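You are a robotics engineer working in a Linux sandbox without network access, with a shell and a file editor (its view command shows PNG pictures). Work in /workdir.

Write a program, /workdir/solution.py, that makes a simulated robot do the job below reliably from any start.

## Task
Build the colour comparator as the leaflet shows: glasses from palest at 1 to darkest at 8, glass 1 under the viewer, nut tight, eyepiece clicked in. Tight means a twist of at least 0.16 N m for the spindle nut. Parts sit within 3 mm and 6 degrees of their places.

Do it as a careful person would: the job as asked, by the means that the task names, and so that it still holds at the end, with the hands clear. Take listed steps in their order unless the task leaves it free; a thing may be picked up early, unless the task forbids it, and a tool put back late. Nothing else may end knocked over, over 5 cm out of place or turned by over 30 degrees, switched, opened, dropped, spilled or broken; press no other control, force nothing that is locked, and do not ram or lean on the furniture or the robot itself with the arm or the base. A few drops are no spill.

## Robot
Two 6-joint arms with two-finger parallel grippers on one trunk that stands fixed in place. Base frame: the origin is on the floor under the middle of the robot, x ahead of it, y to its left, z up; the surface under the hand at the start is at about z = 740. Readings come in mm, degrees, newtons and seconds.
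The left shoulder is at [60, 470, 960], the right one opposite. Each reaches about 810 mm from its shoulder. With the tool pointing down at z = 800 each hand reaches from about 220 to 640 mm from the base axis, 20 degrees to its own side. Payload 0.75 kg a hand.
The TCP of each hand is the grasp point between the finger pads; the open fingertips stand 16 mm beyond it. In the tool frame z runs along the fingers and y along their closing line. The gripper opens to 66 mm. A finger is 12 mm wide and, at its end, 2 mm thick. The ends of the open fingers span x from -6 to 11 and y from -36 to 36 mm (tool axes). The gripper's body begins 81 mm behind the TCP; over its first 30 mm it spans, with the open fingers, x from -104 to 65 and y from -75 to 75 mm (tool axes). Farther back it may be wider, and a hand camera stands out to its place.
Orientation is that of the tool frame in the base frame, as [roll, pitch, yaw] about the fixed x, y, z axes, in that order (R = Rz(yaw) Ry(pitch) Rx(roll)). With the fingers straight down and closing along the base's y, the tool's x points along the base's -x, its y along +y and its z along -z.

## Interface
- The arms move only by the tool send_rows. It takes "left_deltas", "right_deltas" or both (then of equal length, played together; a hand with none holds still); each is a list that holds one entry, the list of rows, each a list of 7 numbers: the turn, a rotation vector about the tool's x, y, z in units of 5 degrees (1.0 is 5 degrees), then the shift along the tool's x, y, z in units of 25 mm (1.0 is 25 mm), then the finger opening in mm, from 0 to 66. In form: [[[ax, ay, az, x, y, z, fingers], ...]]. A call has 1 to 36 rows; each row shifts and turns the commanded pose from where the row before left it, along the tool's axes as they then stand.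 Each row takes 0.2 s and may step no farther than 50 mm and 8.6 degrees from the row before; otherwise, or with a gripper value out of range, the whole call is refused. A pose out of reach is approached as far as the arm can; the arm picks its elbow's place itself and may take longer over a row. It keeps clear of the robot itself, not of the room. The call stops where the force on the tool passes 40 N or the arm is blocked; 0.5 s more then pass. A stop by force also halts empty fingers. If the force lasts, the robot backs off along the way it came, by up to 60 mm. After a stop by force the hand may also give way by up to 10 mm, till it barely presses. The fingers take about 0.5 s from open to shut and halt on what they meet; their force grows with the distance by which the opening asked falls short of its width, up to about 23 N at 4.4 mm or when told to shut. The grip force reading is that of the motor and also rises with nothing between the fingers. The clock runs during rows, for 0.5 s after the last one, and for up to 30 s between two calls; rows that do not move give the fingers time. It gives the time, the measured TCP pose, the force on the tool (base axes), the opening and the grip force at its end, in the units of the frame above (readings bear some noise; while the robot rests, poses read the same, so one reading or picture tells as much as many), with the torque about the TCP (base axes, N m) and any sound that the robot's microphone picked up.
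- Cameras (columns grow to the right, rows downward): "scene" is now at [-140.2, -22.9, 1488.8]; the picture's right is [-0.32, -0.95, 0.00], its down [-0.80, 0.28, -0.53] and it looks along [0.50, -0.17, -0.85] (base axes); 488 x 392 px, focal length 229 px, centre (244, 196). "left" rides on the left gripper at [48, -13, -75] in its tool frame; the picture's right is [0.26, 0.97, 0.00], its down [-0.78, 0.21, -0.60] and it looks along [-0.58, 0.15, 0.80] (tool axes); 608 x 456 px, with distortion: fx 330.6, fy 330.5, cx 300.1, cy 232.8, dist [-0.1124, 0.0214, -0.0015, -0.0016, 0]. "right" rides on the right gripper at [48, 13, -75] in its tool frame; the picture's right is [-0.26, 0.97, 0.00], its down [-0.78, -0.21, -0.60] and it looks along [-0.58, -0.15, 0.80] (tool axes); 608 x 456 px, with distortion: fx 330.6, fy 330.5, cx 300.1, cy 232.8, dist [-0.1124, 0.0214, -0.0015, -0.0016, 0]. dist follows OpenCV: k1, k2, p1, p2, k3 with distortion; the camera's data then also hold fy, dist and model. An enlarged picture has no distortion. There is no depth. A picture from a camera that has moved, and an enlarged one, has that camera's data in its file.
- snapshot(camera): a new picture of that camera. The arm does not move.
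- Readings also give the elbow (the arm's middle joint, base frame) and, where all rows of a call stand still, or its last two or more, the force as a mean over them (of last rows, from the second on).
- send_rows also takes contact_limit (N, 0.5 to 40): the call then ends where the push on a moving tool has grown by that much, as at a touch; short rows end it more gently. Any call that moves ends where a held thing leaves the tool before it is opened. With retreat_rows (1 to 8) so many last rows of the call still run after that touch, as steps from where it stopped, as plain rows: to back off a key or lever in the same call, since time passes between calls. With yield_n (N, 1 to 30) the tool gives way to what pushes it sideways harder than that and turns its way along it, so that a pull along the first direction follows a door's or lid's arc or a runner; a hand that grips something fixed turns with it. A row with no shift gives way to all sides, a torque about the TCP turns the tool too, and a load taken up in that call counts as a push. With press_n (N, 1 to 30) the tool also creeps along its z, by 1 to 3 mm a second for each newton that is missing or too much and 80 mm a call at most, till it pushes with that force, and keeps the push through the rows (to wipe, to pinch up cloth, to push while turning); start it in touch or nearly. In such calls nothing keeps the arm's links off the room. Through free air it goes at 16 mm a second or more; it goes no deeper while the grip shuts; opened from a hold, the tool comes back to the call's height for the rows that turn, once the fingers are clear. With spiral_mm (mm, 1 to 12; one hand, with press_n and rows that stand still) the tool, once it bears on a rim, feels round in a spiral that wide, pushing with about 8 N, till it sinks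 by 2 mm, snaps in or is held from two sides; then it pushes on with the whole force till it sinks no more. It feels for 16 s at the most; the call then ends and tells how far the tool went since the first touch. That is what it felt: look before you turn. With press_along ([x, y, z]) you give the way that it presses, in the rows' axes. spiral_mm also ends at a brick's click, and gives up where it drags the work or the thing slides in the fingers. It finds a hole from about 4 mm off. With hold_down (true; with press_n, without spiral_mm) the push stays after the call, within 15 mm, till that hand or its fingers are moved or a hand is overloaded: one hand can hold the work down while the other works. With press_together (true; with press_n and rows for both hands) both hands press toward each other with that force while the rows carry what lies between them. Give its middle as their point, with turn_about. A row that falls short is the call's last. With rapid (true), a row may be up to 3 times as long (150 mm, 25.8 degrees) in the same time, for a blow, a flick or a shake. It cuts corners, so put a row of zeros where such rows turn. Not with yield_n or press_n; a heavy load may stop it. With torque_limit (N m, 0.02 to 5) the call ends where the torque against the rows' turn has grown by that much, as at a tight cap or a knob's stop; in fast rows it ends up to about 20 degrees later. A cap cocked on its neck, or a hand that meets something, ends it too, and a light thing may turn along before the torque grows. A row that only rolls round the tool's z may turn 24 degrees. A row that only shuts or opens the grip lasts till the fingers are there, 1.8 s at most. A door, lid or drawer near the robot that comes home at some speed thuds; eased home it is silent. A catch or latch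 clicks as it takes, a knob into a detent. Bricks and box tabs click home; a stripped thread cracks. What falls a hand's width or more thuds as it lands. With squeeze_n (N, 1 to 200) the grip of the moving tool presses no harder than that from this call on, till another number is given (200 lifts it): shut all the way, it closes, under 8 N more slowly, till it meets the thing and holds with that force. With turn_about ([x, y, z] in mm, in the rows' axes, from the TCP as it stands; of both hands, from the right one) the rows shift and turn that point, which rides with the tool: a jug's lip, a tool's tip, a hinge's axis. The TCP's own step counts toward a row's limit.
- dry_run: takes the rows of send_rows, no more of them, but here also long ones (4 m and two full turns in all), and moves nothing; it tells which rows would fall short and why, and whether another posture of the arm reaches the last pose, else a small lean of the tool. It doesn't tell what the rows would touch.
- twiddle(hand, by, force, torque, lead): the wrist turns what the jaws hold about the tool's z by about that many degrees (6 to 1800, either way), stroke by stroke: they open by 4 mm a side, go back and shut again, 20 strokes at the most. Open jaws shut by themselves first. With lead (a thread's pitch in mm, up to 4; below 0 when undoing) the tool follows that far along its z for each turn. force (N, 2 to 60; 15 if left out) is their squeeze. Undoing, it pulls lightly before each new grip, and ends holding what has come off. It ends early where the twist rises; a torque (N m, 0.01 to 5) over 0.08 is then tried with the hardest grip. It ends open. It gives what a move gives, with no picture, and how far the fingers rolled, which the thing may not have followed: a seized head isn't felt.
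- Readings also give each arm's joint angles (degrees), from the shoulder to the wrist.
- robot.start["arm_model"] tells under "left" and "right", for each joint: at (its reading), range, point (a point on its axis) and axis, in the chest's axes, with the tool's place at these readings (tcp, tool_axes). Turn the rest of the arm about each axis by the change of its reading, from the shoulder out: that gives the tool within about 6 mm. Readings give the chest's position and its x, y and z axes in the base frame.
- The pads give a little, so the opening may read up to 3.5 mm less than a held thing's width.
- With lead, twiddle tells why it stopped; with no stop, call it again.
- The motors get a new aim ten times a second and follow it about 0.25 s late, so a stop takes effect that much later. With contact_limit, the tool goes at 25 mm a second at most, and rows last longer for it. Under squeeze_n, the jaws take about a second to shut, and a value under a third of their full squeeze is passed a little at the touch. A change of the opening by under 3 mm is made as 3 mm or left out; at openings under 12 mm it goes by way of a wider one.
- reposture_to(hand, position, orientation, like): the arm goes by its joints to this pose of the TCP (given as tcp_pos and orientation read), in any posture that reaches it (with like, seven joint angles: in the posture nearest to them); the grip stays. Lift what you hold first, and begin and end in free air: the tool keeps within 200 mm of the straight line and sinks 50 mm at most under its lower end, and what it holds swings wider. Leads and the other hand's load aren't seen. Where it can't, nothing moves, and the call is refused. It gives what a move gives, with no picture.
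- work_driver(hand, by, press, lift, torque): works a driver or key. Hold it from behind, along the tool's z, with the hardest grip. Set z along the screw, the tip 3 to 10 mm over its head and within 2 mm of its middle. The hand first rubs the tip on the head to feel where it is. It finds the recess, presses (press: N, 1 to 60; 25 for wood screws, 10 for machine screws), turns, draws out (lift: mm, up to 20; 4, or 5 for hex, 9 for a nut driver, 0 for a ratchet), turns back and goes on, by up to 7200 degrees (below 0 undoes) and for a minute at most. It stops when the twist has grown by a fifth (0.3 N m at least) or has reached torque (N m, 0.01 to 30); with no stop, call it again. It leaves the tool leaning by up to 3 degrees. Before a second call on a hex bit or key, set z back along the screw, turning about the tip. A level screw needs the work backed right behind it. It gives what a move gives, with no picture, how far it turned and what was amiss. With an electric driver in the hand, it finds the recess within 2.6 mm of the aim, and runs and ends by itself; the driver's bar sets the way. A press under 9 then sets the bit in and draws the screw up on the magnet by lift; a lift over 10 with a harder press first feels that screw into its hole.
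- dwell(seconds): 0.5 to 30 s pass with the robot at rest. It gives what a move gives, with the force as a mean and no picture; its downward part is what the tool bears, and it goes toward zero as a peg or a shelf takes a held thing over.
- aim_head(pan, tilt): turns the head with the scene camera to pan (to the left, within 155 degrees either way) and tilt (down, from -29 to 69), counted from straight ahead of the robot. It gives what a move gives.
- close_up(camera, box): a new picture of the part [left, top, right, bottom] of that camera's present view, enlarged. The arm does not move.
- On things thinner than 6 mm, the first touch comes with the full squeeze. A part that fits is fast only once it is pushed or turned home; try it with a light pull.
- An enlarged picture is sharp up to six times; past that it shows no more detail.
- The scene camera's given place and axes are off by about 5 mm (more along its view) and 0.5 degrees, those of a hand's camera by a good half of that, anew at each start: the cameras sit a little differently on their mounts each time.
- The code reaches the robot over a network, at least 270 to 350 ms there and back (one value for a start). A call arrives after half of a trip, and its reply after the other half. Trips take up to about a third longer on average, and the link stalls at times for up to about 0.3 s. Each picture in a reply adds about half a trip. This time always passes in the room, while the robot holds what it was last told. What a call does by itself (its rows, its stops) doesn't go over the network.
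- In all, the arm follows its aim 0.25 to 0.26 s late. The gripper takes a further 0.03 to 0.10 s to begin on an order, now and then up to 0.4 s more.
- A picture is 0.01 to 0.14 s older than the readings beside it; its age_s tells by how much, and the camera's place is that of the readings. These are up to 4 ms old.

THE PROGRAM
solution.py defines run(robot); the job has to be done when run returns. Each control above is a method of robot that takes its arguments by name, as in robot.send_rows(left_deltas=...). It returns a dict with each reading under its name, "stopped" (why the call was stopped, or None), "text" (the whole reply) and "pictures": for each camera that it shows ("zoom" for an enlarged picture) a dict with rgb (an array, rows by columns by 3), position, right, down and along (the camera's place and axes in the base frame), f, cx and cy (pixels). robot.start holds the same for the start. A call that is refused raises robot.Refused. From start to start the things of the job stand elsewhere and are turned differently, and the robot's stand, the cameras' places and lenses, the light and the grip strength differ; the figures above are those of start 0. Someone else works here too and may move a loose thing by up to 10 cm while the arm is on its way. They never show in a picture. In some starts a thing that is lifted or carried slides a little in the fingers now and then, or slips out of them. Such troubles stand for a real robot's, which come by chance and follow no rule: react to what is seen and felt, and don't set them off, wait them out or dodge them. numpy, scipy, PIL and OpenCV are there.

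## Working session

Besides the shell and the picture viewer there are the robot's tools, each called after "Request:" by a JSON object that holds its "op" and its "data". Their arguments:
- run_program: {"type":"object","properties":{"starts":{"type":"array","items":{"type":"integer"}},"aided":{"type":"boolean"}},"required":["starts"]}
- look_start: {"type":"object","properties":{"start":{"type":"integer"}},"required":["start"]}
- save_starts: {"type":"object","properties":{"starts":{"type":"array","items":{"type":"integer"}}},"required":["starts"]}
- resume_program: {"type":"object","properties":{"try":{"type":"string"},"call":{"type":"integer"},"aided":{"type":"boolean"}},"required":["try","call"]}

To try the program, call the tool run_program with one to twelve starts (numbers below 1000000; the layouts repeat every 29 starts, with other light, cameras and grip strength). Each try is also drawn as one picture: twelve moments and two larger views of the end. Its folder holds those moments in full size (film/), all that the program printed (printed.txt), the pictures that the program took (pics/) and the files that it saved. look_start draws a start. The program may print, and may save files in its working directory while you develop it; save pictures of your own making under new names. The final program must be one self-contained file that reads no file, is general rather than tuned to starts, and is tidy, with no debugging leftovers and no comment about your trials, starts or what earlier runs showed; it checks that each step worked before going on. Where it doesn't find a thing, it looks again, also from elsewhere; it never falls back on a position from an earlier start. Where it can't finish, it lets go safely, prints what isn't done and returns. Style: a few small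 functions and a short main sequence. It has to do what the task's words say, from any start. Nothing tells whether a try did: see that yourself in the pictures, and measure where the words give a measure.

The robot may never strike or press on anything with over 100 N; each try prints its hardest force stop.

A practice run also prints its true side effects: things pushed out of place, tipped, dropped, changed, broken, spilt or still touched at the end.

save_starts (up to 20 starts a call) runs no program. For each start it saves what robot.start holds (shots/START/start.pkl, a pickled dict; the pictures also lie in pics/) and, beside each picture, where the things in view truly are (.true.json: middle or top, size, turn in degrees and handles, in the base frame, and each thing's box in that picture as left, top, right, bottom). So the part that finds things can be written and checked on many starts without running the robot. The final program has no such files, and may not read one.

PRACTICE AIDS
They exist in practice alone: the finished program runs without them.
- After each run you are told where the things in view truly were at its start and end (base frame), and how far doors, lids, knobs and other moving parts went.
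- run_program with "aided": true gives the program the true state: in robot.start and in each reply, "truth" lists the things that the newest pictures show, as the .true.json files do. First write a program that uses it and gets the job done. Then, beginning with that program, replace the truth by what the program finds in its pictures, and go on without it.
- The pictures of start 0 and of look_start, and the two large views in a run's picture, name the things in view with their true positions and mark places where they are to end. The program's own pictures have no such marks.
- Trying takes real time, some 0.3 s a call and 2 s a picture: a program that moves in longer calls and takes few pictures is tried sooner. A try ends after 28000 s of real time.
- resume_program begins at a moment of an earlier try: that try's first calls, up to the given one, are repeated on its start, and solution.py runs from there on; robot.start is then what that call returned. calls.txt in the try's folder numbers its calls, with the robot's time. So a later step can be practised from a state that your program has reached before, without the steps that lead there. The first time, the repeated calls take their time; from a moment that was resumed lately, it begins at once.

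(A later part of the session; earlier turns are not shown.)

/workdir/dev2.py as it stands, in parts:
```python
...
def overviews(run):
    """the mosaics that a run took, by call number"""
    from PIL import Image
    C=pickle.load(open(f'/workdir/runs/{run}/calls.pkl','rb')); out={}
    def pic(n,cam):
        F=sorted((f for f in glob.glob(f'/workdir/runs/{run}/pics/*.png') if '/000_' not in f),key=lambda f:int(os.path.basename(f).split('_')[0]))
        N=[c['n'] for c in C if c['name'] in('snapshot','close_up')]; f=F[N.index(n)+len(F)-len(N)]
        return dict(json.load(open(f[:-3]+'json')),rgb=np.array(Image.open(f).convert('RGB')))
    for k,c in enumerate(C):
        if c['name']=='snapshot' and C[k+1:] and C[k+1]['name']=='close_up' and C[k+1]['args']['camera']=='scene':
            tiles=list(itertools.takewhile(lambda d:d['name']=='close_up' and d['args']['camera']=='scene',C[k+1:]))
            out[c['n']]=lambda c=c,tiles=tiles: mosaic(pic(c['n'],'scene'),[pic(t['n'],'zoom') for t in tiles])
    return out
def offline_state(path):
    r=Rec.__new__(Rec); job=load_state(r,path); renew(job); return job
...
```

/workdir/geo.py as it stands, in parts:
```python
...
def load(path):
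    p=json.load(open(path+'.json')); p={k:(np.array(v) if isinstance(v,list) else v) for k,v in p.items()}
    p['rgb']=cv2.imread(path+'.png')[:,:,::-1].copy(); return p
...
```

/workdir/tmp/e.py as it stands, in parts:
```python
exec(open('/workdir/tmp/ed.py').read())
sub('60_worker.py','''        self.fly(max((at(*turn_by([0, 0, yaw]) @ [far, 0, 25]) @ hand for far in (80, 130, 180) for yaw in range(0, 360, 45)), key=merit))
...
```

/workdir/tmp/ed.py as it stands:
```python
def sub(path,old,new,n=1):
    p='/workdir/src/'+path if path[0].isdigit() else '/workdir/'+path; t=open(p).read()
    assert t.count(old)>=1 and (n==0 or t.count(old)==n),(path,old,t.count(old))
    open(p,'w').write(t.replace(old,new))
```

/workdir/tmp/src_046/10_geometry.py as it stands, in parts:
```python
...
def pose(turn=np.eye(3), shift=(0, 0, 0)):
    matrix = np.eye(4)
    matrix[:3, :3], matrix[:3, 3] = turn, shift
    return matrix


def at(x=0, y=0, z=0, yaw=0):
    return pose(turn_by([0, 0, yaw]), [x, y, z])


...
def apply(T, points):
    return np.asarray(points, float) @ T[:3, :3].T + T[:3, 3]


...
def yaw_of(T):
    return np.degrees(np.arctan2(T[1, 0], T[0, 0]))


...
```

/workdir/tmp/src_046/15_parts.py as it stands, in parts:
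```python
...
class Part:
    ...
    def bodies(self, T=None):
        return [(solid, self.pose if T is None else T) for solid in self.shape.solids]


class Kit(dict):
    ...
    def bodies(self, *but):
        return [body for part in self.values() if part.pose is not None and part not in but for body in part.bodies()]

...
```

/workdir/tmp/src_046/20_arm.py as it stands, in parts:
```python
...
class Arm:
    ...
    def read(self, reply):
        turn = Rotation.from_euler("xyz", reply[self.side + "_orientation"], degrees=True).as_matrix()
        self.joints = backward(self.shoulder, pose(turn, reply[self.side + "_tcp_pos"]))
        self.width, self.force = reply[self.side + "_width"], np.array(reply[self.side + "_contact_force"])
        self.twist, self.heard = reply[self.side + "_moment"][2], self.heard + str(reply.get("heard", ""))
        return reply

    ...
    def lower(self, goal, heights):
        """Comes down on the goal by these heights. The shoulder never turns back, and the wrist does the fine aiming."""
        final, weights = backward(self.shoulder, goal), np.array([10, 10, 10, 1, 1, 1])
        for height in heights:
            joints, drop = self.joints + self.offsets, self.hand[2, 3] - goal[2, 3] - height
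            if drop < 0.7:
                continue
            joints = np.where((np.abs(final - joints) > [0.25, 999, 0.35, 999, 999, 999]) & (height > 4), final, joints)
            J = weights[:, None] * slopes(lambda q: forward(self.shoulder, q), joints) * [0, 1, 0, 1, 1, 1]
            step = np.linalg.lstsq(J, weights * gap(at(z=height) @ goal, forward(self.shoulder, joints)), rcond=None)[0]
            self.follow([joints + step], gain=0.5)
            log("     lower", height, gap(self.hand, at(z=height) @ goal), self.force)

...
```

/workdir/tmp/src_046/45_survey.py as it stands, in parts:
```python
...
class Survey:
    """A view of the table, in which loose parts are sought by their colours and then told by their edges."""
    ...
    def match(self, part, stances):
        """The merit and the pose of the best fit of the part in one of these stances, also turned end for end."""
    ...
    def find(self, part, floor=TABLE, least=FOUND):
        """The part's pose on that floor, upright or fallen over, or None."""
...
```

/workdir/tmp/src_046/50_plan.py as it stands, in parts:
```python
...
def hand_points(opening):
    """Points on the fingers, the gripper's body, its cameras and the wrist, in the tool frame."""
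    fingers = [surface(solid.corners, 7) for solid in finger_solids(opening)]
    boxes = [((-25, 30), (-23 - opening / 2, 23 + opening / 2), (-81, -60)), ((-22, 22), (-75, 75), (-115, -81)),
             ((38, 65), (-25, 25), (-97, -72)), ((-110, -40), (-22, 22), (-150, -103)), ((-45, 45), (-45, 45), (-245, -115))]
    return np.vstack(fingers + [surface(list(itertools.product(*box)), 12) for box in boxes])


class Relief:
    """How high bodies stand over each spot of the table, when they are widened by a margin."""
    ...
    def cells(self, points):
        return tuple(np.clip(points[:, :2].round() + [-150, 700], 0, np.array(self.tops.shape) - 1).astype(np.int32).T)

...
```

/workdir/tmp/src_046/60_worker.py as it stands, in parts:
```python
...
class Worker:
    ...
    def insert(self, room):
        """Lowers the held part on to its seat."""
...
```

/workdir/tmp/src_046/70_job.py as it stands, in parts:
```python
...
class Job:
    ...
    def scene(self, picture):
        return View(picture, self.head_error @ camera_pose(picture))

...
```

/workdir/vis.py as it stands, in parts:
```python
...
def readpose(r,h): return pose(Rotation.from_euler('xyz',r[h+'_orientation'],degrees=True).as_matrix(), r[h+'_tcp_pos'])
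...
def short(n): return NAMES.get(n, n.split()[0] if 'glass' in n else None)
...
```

View /workdir/runs/047_start73/film.png

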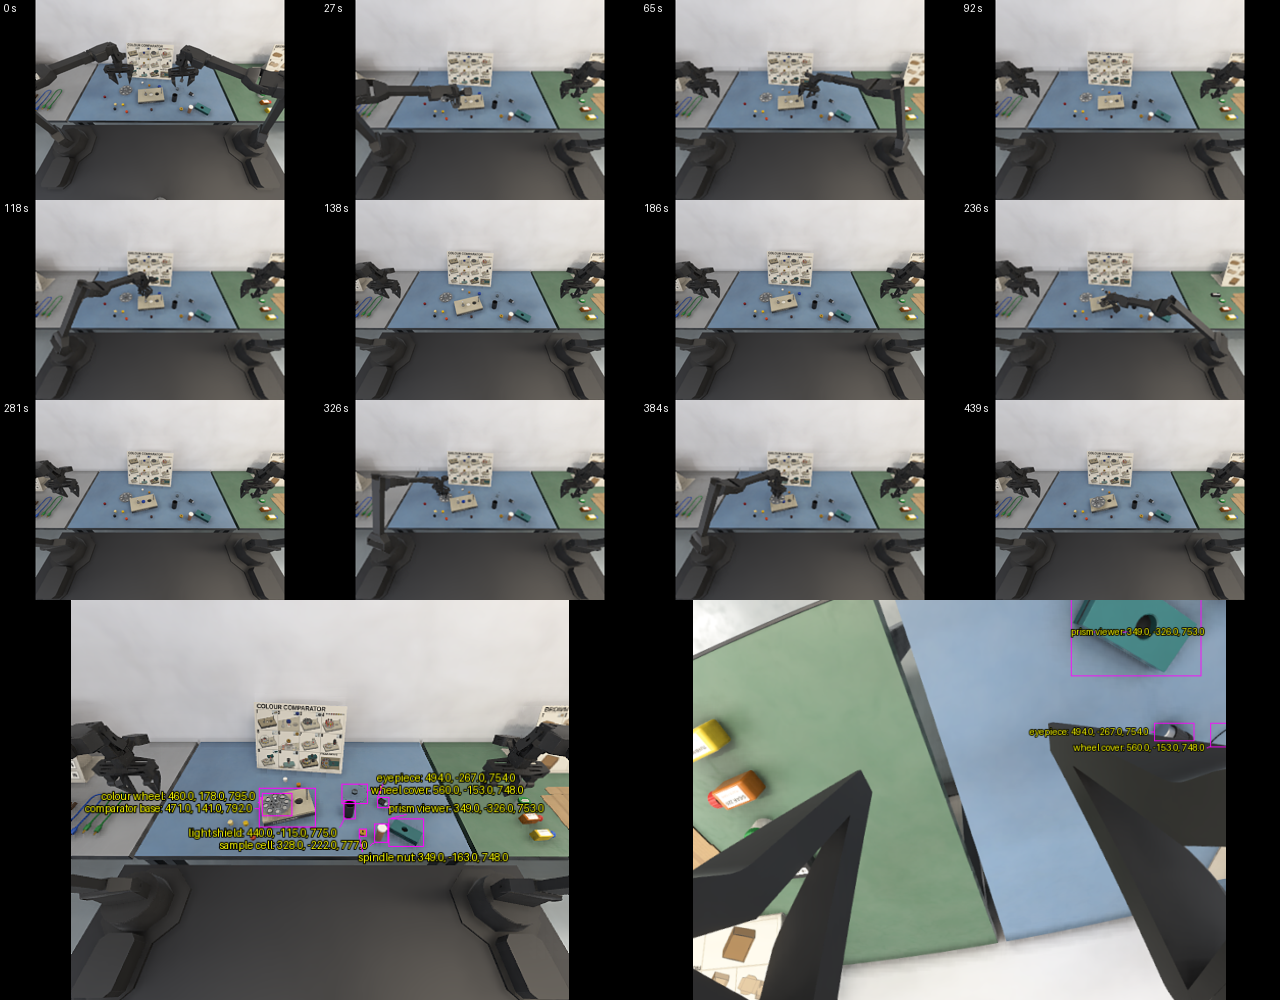

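```bash
cd /workdir && python - <<'E' 2>&1 | head -40
import sys; sys.path.insert(0,'/workdir')
import dev2
from vis import *
job=dev2.offline_state('runs/047_start73/state_place_base.pkl')
C={d['n']:d for d in pickle.load(open('runs/047_start73/calls.pkl','rb'))}
w=job.workers[1]; base=job.base
print(base.pose[:3,3],yaw_of(base.pose))
old=base.pose.copy(); new=at(20,39.5,0)@old@at(yaw=-2)
for n in (85,86,87,89,90,91,92):
    w.arm.read(C[n]['reply']); P=apply(w.arm.hand,hand_points(41))
    out=[]
    for T in (old,new):
        R=Relief(base.bodies(T),0); c=P[:,2]-R.tops[R.cells(P)]; k=c.argmin(); out.append('%.1f at %s'%(c[k],hand_points(41)[k].round()))
    print(n,out)
for n in (83,84,88,99,100):
    print(n,C[n]['name'],[(t['name'],t['centre']) for t in C[n]['reply'].get('truth',[]) if 'base' in t['name']])
for n in range(84,100): print(n,[(t['centre'],t['yaw']) for t in C[n]['reply'].get('truth',[]) if 'base' in t['name']],end='; ')
E
```

```text
[437.37  97.85 740.03] -73.91384926131217
85 ['108.4 at [ -2. -22.  16.]', '84.8 at [-4. 21. 10.]']
86 ['90.2 at [-2. 22. 16.]', '90.2 at [-2. 22. 16.]']
87 ['36.3 at [-110.   22. -103.]', '15.9 at [ -45.   11. -115.]']
89 ['32.7 at [-110.  -22. -103.]', '12.8 at [ -45.   11. -115.]']
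90 ['25.9 at [-110.  -22. -103.]', '6.1 at [ -45.   11. -115.]']
91 ['25.1 at [-110.  -22. -103.]', '-14.8 at [ -63.   11. -103.]']
92 ['24.5 at [-110.  -22. -103.]', '-15.1 at [ -63.   11. -103.]']
83 close_up [('comparator base', [445.0, 99.0, 792.0])]
84 snapshot [('comparator base', [445.0, 99.0, 792.0])]
88 close_up [('comparator base', [471.0, 141.0, 792.0])]
99 send_rows [('comparator base', [471.0, 141.0, 792.0])]
100 snapshot [('comparator base', [471.0, 141.0, 792.0])]
84 [([445.0, 99.0, 792.0], -72.0)]; 85 [([471.0, 141.0, 792.0], -74.0)]; 86 [([471.0, 141.0, 792.0], -74.0)]; 87 [([471.0, 141.0, 792.0], -74.0)]; 88 [([471.0, 141.0, 792.0], -74.0)]; 89 [([471.0, 141.0, 792.0], -74.0)]; 90 [([471.0, 141.0, 792.0], -74.0)]; 91 [([471.0, 141.0, 792.0], -74.0)]; 92 [([471.0, 141.0, 792.0], -74.0)]; 93 [([471.0, 141.0, 792.0], -74.0)]; 94 [([471.0, 141.0, 792.0], -74.0)]; 95 [([471.0, 141.0, 792.0], -74.0)]; 96 [([471.0, 141.0, 792.0], -74.0)]; 97 [([471.0, 141.0, 792.0], -74.0)]; 98 [([471.0, 141.0, 792.0], -74.0)]; 99 [([471.0, 141.0, 792.0], -74.0)]; 
```

```bash
cd /workdir && timeout 250 python - <<'E' 2>&1 | head -70
import sys; sys.path.insert(0,'/workdir')
from vis import *
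import re
for f in sorted(glob.glob('runs/0[34]*/calls.pkl')):
    try: C=pickle.load(open(f,'rb'))
    except Exception as e: continue
    if not any('truth' in d['reply'] for d in C[:10]): continue
    last={}; closed=0
    for d in C:
        r=d['reply']
        if r.get('left_width',66)<60 or r.get('right_width',66)<60:
            hands=[np.array(r[s+'_tcp_pos']) for s in('left','right')]
        if 'left_tcp_pos' in r and min(r['left_tcp_pos'][2],r['right_tcp_pos'][2])<0: pass
        a=d['args']; 
        for s in('left','right'):
            if s+'_deltas' in a and a[s+'_deltas'][0][-1][6]==0: closed=d['n']
        for t in r.get('truth',[]):
            n=short(t['name'])
            if not n: continue
            c=np.array(t['centre'])
            if n in last and norm(c-last[n][0])>15 and closed<last[n][1]-3 and abs(c[2]-last[n][0][2])<2 and (n=='base' or c[2]<780):
                print(f[5:-10],n,'call',last[n][1],d['n'],'clock',r.get('clock'),last[n][0].round(),(c-last[n][0]).round())
            last[n]=(c,d['n'])
E
```

```text
034_start1 brown call 352 353 clock 553.3 [409. 284. 747.] [-62. -13.   0.]
034_start1 brown call 353 354 clock None [347. 271. 747.] [-15.  -4.   0.]
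034_start2 shield call 100 101 clock 187.7 [ 436. -283.  775.] [-54.  59.   0.]
035_start11 yellow call 187 188 clock 316.8 [392. 479. 747.] [-57. -13.   0.]
035_start12 shield call 281 282 clock 520.8 [ 406. -189.  775.] [-83.  48.   0.]
035_start13 orange call 51 52 clock 119.1 [390. -90. 747.] [ 77. -24.   0.]
035_start14 gold call 312 313 clock 553.8 [370.  70. 747.] [ 26. -40.   0.]
035_start14 gold call 313 314 clock 554.8 [396.  30. 747.] [ 17. -26.   0.]
042_start29 nut call 61 62 clock 111.7 [ 350. -236.  748.] [15. 70.  0.]
044_start28 filter call 61 62 clock 125.1 [299. -89. 746.] [-9. 79.  0.]
044_start29 yellow call 213 214 clock 383.1 [347. 207. 747.] [48. 20.  0.]
044_start48 cream call 238 239 clock 397.4 [493. 263. 747.] [ -2. -61.   0.]
044_start48 cream call 239 240 clock None [491. 202. 747.] [ -1. -19.   0.]
044_start50 white call 145 146 clock 250.5 [351. 151. 747.] [-52.  -8.   0.]
044_start54 gold call 316 317 clock 525.1 [432. 214. 747.] [73. 11.  0.]
045_start47 black call 66 67 clock 125.8 [349.  41. 747.] [-20. -94.   0.]
045_start61 orange call 368 369 clock 598.8 [297. 198. 747.] [ -2. -61.   0.]
045_start64 nut call 519 520 clock 853.8 [327. 103. 748.] [39. 88.  0.]
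047_start71 orange call 114 115 clock 203.0 [390. -90. 747.] [-11.  91.   0.]
047_start73 base call 84 85 clock 159.6 [445.  99. 792.] [26. 42.  0.]
```

```bash
cd /workdir && python - <<'E' 2>&1 | head -70
import glob,re,numpy as np
rows=[]
for f in sorted(glob.glob('runs/0*/out.txt')):
    if int(f[5:8])<39: continue
    step=''
    for k,l in enumerate(open(f)):
        if l.startswith('STEP'): step=l.split()[1]
        m=re.match(r'\s+lower (\S+) \[(.*?)\] \[(.*?)\]',l)
        if m:
            try: g=np.array(m.group(2).split(),float); F=np.array(m.group(3).split(),float)
            except: continue
            rows.append((f[5:-8],k,step,float(m.group(1)),g[2],F[2]))
g=np.array([r[4] for r in rows]); F=np.array([r[5] for r in rows]); h=np.array([r[3] for r in rows])
print(len(g),np.percentile(g,[50,99,99.9]),np.percentile(F,[50,99,99.9]))
for r in rows:
    if r[4]>8.5: print(r)
E
```

```text
18701 [0.3   4.62  8.034] [ 3.6  8.9 16.2]
('039_start28', 176, 'turn_wheel', 29.0, np.float64(14.23), np.float64(-0.7))
('039_start28', 392, 'turn_wheel', 29.0, np.float64(9.5), np.float64(-1.3))
('039_start28', 611, 'mount_viewer', 12.0, np.float64(11.21), np.float64(0.6))
('039_start41', 269, 'mount_gold', 12.0, np.float64(8.91), np.float64(-2.0))
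('040_start44', 612, 'mount_cell', 12.0, np.float64(10.27), np.float64(0.0))
('041_start36', 253, '', 12.0, np.float64(9.24), np.float64(0.5))
('043_start51', 1324, 'mount_cell', 33.5, np.float64(10.83), np.float64(-0.5))
('044_start28', 227, 'mount_filter', 12.0, np.float64(8.6), np.float64(-5.3))
('044_start41', 703, 'mount_nut', 12.0, np.float64(10.86), np.float64(0.6))
('045_start86', 473, 'mount_nut', 12.0, np.float64(12.22), np.float64(-0.1))
('045_start86', 568, 'mount_shield', 5.0, np.float64(10.91), np.float64(12.0))
('045_start86', 569, 'mount_shield', 1.5, np.float64(14.12), np.float64(16.8))
('045_start86', 570, 'mount_shield', 0.0, np.float64(14.22), np.float64(21.1))
('047_start73', 213, 'mount_filter', 8.0, np.float64(15.46), np.float64(15.8))
('047_start73', 214, 'mount_filter', 3.0, np.float64(21.12), np.float64(23.5))
```

```bash
cd /workdir && cat > tmp/a.py <<'E'
import sys; sys.path.insert(0,'/workdir')
import dev2, vis, time
from vis import *
vis.log=lambda *a:None
k=int(sys.argv[1]); t0=time.time()
runs=sorted(os.path.basename(f) for f in glob.glob('runs/04[45]_start*'))[k::2]
for run in runs:
    if time.time()-t0>200: break
    try:
        job=dev2.offline_state(f'runs/{run}/state_mount_wheel.pkl')
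    except Exception as e: continue
    n0=pickle.load(open(f'runs/{run}/calls.pkl','rb')); C={d['n']:d for d in n0}
    out=[]
    for n,f in dev2.overviews(run).items():
        T={short(t['name']):t for t in C[n]['reply'].get('truth',[])}
        if 'base' not in T or 'wheel' not in T or T['wheel']['centre'][2]<790: continue
        on=sum(t['centre'][2]>790 for t in T.values())
        F=Survey(job.scene(f()),[]).find(job.base)
        out.append('%d:%s'%(on,'None' if F is None else '%.0f/%.0f'%(norm(F[:2,3]-T['base']['centre'][:2]),(yaw_of(F)-T['base']['yaw']+90)%180-90)))
    print(run,*out,flush=True)
E
(OMP_NUM_THREADS=1 timeout 280 python - 0 < tmp/a.py > tmp/o0.txt 2>&1 &  OMP_NUM_THREADS=1 timeout 280 python - 1 < tmp/a.py > tmp/o1.txt 2>&1; wait); cat tmp/o0.txt tmp/o1.txt | cut -c1-200 | head -40
```

```text
044_start28 3:None 4:None 11:None 12:None 14:None 14:None 15:None 15:None
044_start36 6:None 9:None 10:None 12:None 13:None 14:None
044_start41 6:None 7:None 8:None 9:None 11:None 14:None
044_start48 3:None 7:None 12:None 14:None 15:None
044_start54 4:None 5:None 5:None 11:None 11:None 11:None 11:None 12:None 12:None
045_start47 15:None
045_start62 14:None 15:None
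045_start64 9:None 15:None
045_start66 2:None 11:None 15:None
045_start79 5:None 5:None 5:None 5:None 5:None 5:None 5:None
045_start87 15:None
044_start29 4:None 7:None 8:None 11:None 13:None 15:None
044_start40 7:None 9:None 10:None 11:None 12:None 15:None
044_start44 3:None 4:None 6:None 12:None 14:None 15:None
044_start50 2:None 7:None 9:None 9:None 11:None 14:None
044_start56 4:None 5:None 10:None 10:None 11:None 12:None
045_start61 6:None 14:None 14:None 14:None 15:None
045_start63 10:None 15:None
045_start65 15:None
045_start68 15:None
045_start86 12:None 13:None 15:None 15:None 15:None
045_start88 15:None
```

```bash
cd /workdir && timeout 200 python - <<'E' 2>&1 | head -40
import sys; sys.path.insert(0,'/workdir')
from vis import *
hits=0;tot=0
for f in sorted(glob.glob('runs/04*/calls.pkl')+glob.glob('runs/039*/calls.pkl')):
    try: C=pickle.load(open(f,'rb'))
    except Exception: continue
    S=[d for d in C if d['name']=='send_rows']
    for a,b in zip(S,S[1:]):
        s='left' if 'left_deltas' in b['args'] else 'right'
        if s+'_deltas' not in a['args']: continue
        rows=np.array(b['args'][s+'_deltas'][0]); dz=(readpose(a['reply'],s)[:3,:3]@rows[:,3:6].sum(0))[2]*25
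        if len(rows)<=3 and dz<-7:
            tot+=1
            if a['reply'][s+'_contact_force'][2]>12: print(f[5:-10],b['n'],'F',a['reply'][s+'_contact_force'][2],'dz %.1f'%dz,'went %.1f'%(b['reply'][s+'_tcp_pos'][2]-a['reply'][s+'_tcp_pos'][2]),'z',a['reply'][s+'_tcp_pos'][2],'w',a['reply'][s+'_width'],'F after',b['reply'][s+'_contact_force'][2])
print(tot)
E
sed -n 1,200p src/45_survey.py
```

```text
045_start86 610 F 16.8 dz -8.9 went -1.4 z 825.8 w 39.1 F after 21.1
047_start73 92 F 15.8 dz -12.7 went 0.7 z 784.6 w 40.9 F after 23.5
047_start73 93 F 23.5 dz -13.9 went -0.1 z 785.3 w 40.9 F after 0.2
6621


# ---------------------------------------------------------------- finding the parts on the table

ZOOM, PITCH = 5, 2.5
ZONE = np.stack(np.meshgrid(np.arange(225, 730, PITCH), np.arange(-625, 626, PITCH), TABLE, indexing="ij"), -1)[:, :, 0]

# By part, in the order of search: its colour as a multiple of the table's, and the height and size of that patch.
LOOKS = {"base": ((1.71, 1.35, 1.01), 34, 45), "wheel": ((1.2, 1.01, 0.88), 6, 30), "viewer": ((0.6, 0.89, 0.78), 24, 20),
         "cell": ((1.08, 0.63, 0.38), 30, 11), "shield": ((0.33, 0.29, 0.27), 35, 16), "cover": ((0.72, 0.66, 0.61), 10, 8),
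         "eyepiece": ((0.43, 0.37, 0.32), 25, 9), "nut": ((1.57, 1.04, 0.33), 13, 8), "filter": ((0.45, 0.56, 1.04), 11, 8),
         "white": ((1.98, 1.64, 1.38), 12, 4), "cream": ((1.95, 1.51, 0.9), 12, 4), "yellow": ((1.91, 1.38, 0.26), 12, 4),
         "gold": ((1.57, 0.92, 0.28), 12, 4), "orange": ((1.71, 0.55, 0.29), 12, 4), "red": ((1.23, 0.34, 0.3), 12, 4),
         "brown": ((0.68, 0.38, 0.31), 12, 4), "black": ((0.42, 0.35, 0.31), 12, 4)}
SHEEN = 0.16  # the grey that a strongly coloured glass lacks where it mirrors something dark


def mosaic(whole, tiles):
    """Enlarged tiles of a picture, put together and each brought to the exposure of the whole."""
    rgb = cv2.resize(whole["rgb"], None, fx=ZOOM, fy=ZOOM)
    for tile in tiles:
        k = whole["f"] * ZOOM / tile["f"]
        warp = np.c_[k * np.eye(2), [whole[c] * ZOOM - 0.5 - k * (tile[c] - 0.5) for c in ("cx", "cy")]]
        sharp = cv2.warpAffine(tile["rgb"], warp, rgb.shape[1::-1], borderMode=cv2.BORDER_REPLICATE)
        inside = cv2.warpAffine(np.ones(tile["rgb"].shape[:2], np.uint8), warp, rgb.shape[1::-1], flags=cv2.INTER_NEAREST) > 0
        gain = np.median(rgb[inside][::11] / (sharp[inside][::11] + 0.5), axis=0)
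        rgb[inside] = np.minimum(255, gain * sharp[inside])
    return dict(whole, rgb=rgb, **{key: whole[key] * ZOOM for key in ("f", "cx", "cy")})


def overview(robot):
    """A sharp picture of the whole table from the head."""
    whole = robot.snapshot(camera="scene")["pictures"]["scene"]
    size = np.array(whole["rgb"].shape[1::-1])
    tile, pixels = size // ZOOM, View(whole, camera_pose(whole)).pixels(ZONE[::10, ::10] + [0, 0, 20]).reshape(-1, 2)
    low, high = (pixels.min(0) - 4).clip(0, size), (pixels.max(0) + 4).clip(0, size)
    starts = [np.linspace(a, b - side, 1 + int((b - a) / side)).round() for a, b, side in zip(low, high, tile)]
    boxes = [np.r_[corner, corner + tile].astype(int).tolist() for corner in itertools.product(*starts)]
    return mosaic(whole, [robot.close_up(camera="scene", box=box)["pictures"]["zoom"] for box in boxes])


def largest_patch(mask):
    """The outline of the largest patch of a mask."""
    return max(cv2.findContours(mask.astype(np.uint8), cv2.RETR_EXTERNAL, cv2.CHAIN_APPROX_SIMPLE)[0], key=cv2.contourArea)


class Survey:
    """A view of the table, in which loose parts are sought by their colours and then told by their edges."""

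    def __init__(self, view, bodies):
        self.view, self.free = view, np.ones(view.rgb.shape[:2], np.float32)
        self.rule_out(bodies)
        spots = view.pixels(ZONE[::3, ::3]).astype(np.float32)
        self.table = np.median(cv2.remap(view.rgb, spots, None, 0)[cv2.remap(self.free, spots, None, 0) > 0], axis=0)
        self.outside = self.off_table()

    def off_table(self):
        """What lies round the table, and the unknown wide things that reach over it from the picture's border."""
        rgb = np.where(self.free[..., None] > 0, self.view.rgb, self.table.astype(np.uint8))
        tint = np.log((cv2.resize(rgb, None, fx=0.25, fy=0.25, interpolation=cv2.INTER_AREA) + 10.0) / (self.table + 10))
        foreign = ((tint.std(2) > 0.075) | (tint.mean(2) < -0.35)).astype(np.uint8)
        foreign = cv2.morphologyEx(foreign, cv2.MORPH_CLOSE, np.ones((3, 3)))
        kernel = np.ones((int(25 * self.view.scale(at(*self.view.on_plane(self.view.size / 2, TABLE)[0]))) | 1,) * 2)
        labels = cv2.connectedComponents(cv2.erode(foreign, kernel))[1]
        outer = np.isin(labels, np.r_[labels[[0, -1]].ravel(), labels[:, [0, -1]].ravel()]) & (labels > 0)
        top = cv2.convexHull(largest_patch(1 - foreign))
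        outer = cv2.dilate(outer.astype(np.uint8), kernel) | cv2.fillConvexPoly(np.ones_like(foreign), top, 0)
        return cv2.resize(outer, self.view.size.tolist()) > 0

    def table_outline(self):
        corners = cv2.approxPolyDP(largest_patch(~self.outside), 5, True)[:, 0]
        return self.view.on_plane(corners, TABLE)[:, :2].astype(np.float32)

    def rule_out(self, bodies):
        self.view.screens += bodies
        for solid, T in bodies:
            pixels = self.view.pixels(apply(T, solid.corners)).clip(-9999, 9999).round().astype(np.int32)
            cv2.fillConvexPoly(self.free, cv2.convexHull(pixels), 0)

    def hunches(self, name, height):
        """The places on the table where a patch of the part's colour shows at that height, and how clearly."""
        colour, _, size = LOOKS[name]
        spots = self.view.pixels(ZONE + [0, 0, height]).astype(np.float32)
        seen = cv2.remap(self.view.rgb, spots, None, cv2.INTER_LINEAR) / self.table + 0.3
        misfits = np.log([seen / np.add(colour, 0.3 - sheen) for sheen in (0, SHEEN)[:1 + (name in GLASSES[2:6])]])
        free = cv2.remap(self.free if size >= 20 else self.free * ~self.outside, spots, None, 0)
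        like = np.exp(-misfits.mean(3) ** 2 / 0.08 - misfits.var(3) / 0.004).max(0) * free
        like = cv2.GaussianBlur(like, (0, 0), 0.7 * size / PITCH) - 0.6 * cv2.blur(like, (int(8 * size / PITCH),) * 2)
        for _ in range(12):
            best = np.unravel_index(like.argmax(), like.shape)
            if like[best] > 0.15:
                yield like[best], ZONE[best]
            cv2.circle(like, np.array(best[::-1]).tolist(), int((12 + 2 * size) / PITCH), 0, -1)

    def match(self, part, stances):
        """The merit and the pose of the best fit of the part in one of these stances, also turned end for end."""
        _, height, size = LOOKS[part.name]
        step, patches, rough = 1.2 + size / 15, [apply(T, [0, 0, height]) for T in stances], []
        for clarity, spot in self.hunches(part.name, patches[0][2] - TABLE):
            starts = [at(*(spot - patch)[:2]) @ T for T, patch in zip(stances, patches)]
            rough += [(score + 0.3 * clarity, clarity, T) for score, T in self.view.search(part.shape, starts, 8 + size, step, 2)]
        found = [(0, None)]
        for _, clarity, T in sorted(rough, key=lambda item: -item[0])[:3]:
            middle = at(*part.middle(T))
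            for twin in [T, middle @ at(yaw=180) @ inverse(middle) @ T][:len(stances)]:
                fit, share, _ = self.view.refine(part.shape, twin, twin, variances(8, 8, 0.2, 0.3, 0.3, 10), 2 * step)
                sharpness = self.view.sharpness(part.shape, fit, 1)
                found.append(((share + sharpness + 0.5 * clarity) / 2.5, fit))
                log("      ", part.name, "%.2f %.2f %.2f" % (share, sharpness, clarity), fit[:3, 3], round(tilt_of(fit)), round(yaw_of(fit)))
        return max(found, key=lambda item: item[0])

    def find(self, part, floor=TABLE, least=FOUND):
        """The part's pose on that floor, upright or fallen over, or None."""
        upright, *others = part.stances(floor)
        merit, T = self.match(part, upright)
        for stances in others:
            if merit < 0.72:
                rival, fallen = self.match(part, stances)
                merit, T = (rival, fallen) if rival > merit + 0.03 else (merit, T)
        log("   find", part.name, floor, round(merit, 2))
        return T if merit > least else None

    def place(self, parts, least=FOUND):
        """Gives their poses to those of the parts that are found on the table; gives the others."""
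        missing = []
        for part in sorted(parts, key=lambda part: list(LOOKS).index(part.name)):
            T = self.find(part, TABLE, least)
            if T is None:
                missing.append(part)
            else:
                part.found_at(T, TABLE)
                self.rule_out(part.bodies())
        return missing


def disturbed(before, after, parts):
    """Whether the place of any of these parts looks different in two views from the same camera pose."""
    change = np.log(after.tone / before.tone)
    change = np.abs(change - np.median(change, axis=(0, 1))).max(2)
    spots = [after.pixels(apply(part.pose, part.shape.points))[None].astype(np.float32) for part in parts]
    log("  glance", [(part.name, round(float(x), 3)) for part, pixels in zip(parts, spots) if (x := np.percentile(cv2.remap(change, pixels, None, 0), 75)) > 0.025])
    return any(np.percentile(cv2.remap(change, pixels, None, 0), 75) > 0.05 for pixels in spots)


def tabbed_cup(view, wheel):
    """The number of the cup, from 0, beside which the green tab shows, or None."""
    patch = list(itertools.product(range(15, 23), range(-4, 5), [0]))
    spots = view.pixels([apply(wheel @ cup, patch) for cup in CUPS]).astype(np.float32)
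    red, green, blue = np.moveaxis(cv2.remap(view.rgb, spots, None, 0).astype(float), -1, 0)
    counts = np.sum(green > 1.3 * np.maximum(red, blue) + 5, axis=1)
    log("  tab", counts)
    return counts.argmax() if counts.max() > 4 + 3 * np.sort(counts)[-2] else None


def other_stance(view, part):
    """The pose of a small loose part, if the near view shows that it rests otherwise than was thought; else None."""
    if part.mounted or part.span > 25:
        return None
    spread, spot = variances(5, 5, 1.5, 1, 1, 5), at(*part.middle(part.pose)[:2])
    share = view.fit(part.shape, part.pose, spread)[1]
    if share < 0.7:
        rivals = [view.fit(part.shape, spot @ T, spread) for T in itertools.chain(*part.stances(part.floor))]
        T, best, _ = max(rivals, key=lambda fit: fit[1])
        log("  stance", part.name, "%.2f %.2f" % (share, best), round(tilt_of(part.pose)), round(tilt_of(T)))
        if best > max(share + 0.12, 0.62):
            return part.settled(T)
    return part.twin(part.pose) if turned_over(view, part) else None


def turned_over(view, part):
    """Whether a part whose ends differ shows the other way round; the cell is told by its white cap, the nut by its boss."""
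    mark = Shape().drum(13.65, 3.7, 15, rims=[], sides=False).ring(8.6, 0) if part.name == "nut" else part.shape

    def likeness(T):
        T = view.fit(part.shape, T, variances(5, 5, 1.5, 1, 1, 3))[0]
        if part.name == "cell":
            return view.whiteness(apply(T, [[0, 0, z] for z in range(70, 74)]) + [0, 0, 16])
        return view.sharpness(mark, T, 0.4) or 0.42

    doubtful = part.name in ("nut", "eyepiece") or part.name == "cell" and tilt_of(part.pose) > 45
    return doubtful and likeness(part.twin(part.pose)) > max(0.4, likeness(part.pose) + 0.08)
```

```bash
cd /workdir && cat > tmp/a.py <<'E'
exec(open('/workdir/tmp/ed.py').read())
sub('20_arm.py','''        """Comes down on the goal by these heights. The shoulder never turns back, and the wrist does the fine aiming."""''','''        """Comes down on the goal by these heights, but no farther once the hand bears on something well above it.

        The shoulder never turns back, and the wrist does the fine aiming."""''')
sub('20_arm.py','''            if drop < 0.7:
                continue''','''            if drop < 0.7 or drop > 10 and self.force[2] > 14:
                continue''')
E
python - < tmp/a.py && python build.py && python lint.py | tail -3 && diff tmp/sol_046.py solution.py; cp solution.py tmp/sol_048.py; timeout 200 python mock.py 3 2>&1 | tail -3; cmp solution.py tmp/sol_048.py
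```

```text
1761 lines
over 130: []
444c444,446
<         """Comes down on the goal by these heights. The shoulder never turns back, and the wrist does the fine aiming."""
---
>         """Comes down on the goal by these heights, but no farther once the hand bears on something well above it.
> 
>         The shoulder never turns back, and the wrist does the fine aiming."""
448c450
<             if drop < 0.7:
---
>             if drop < 0.7 or drop > 10 and self.force[2] > 14:
The colour comparator is built.
3 calls 687 clock 1238 cpu 19
```

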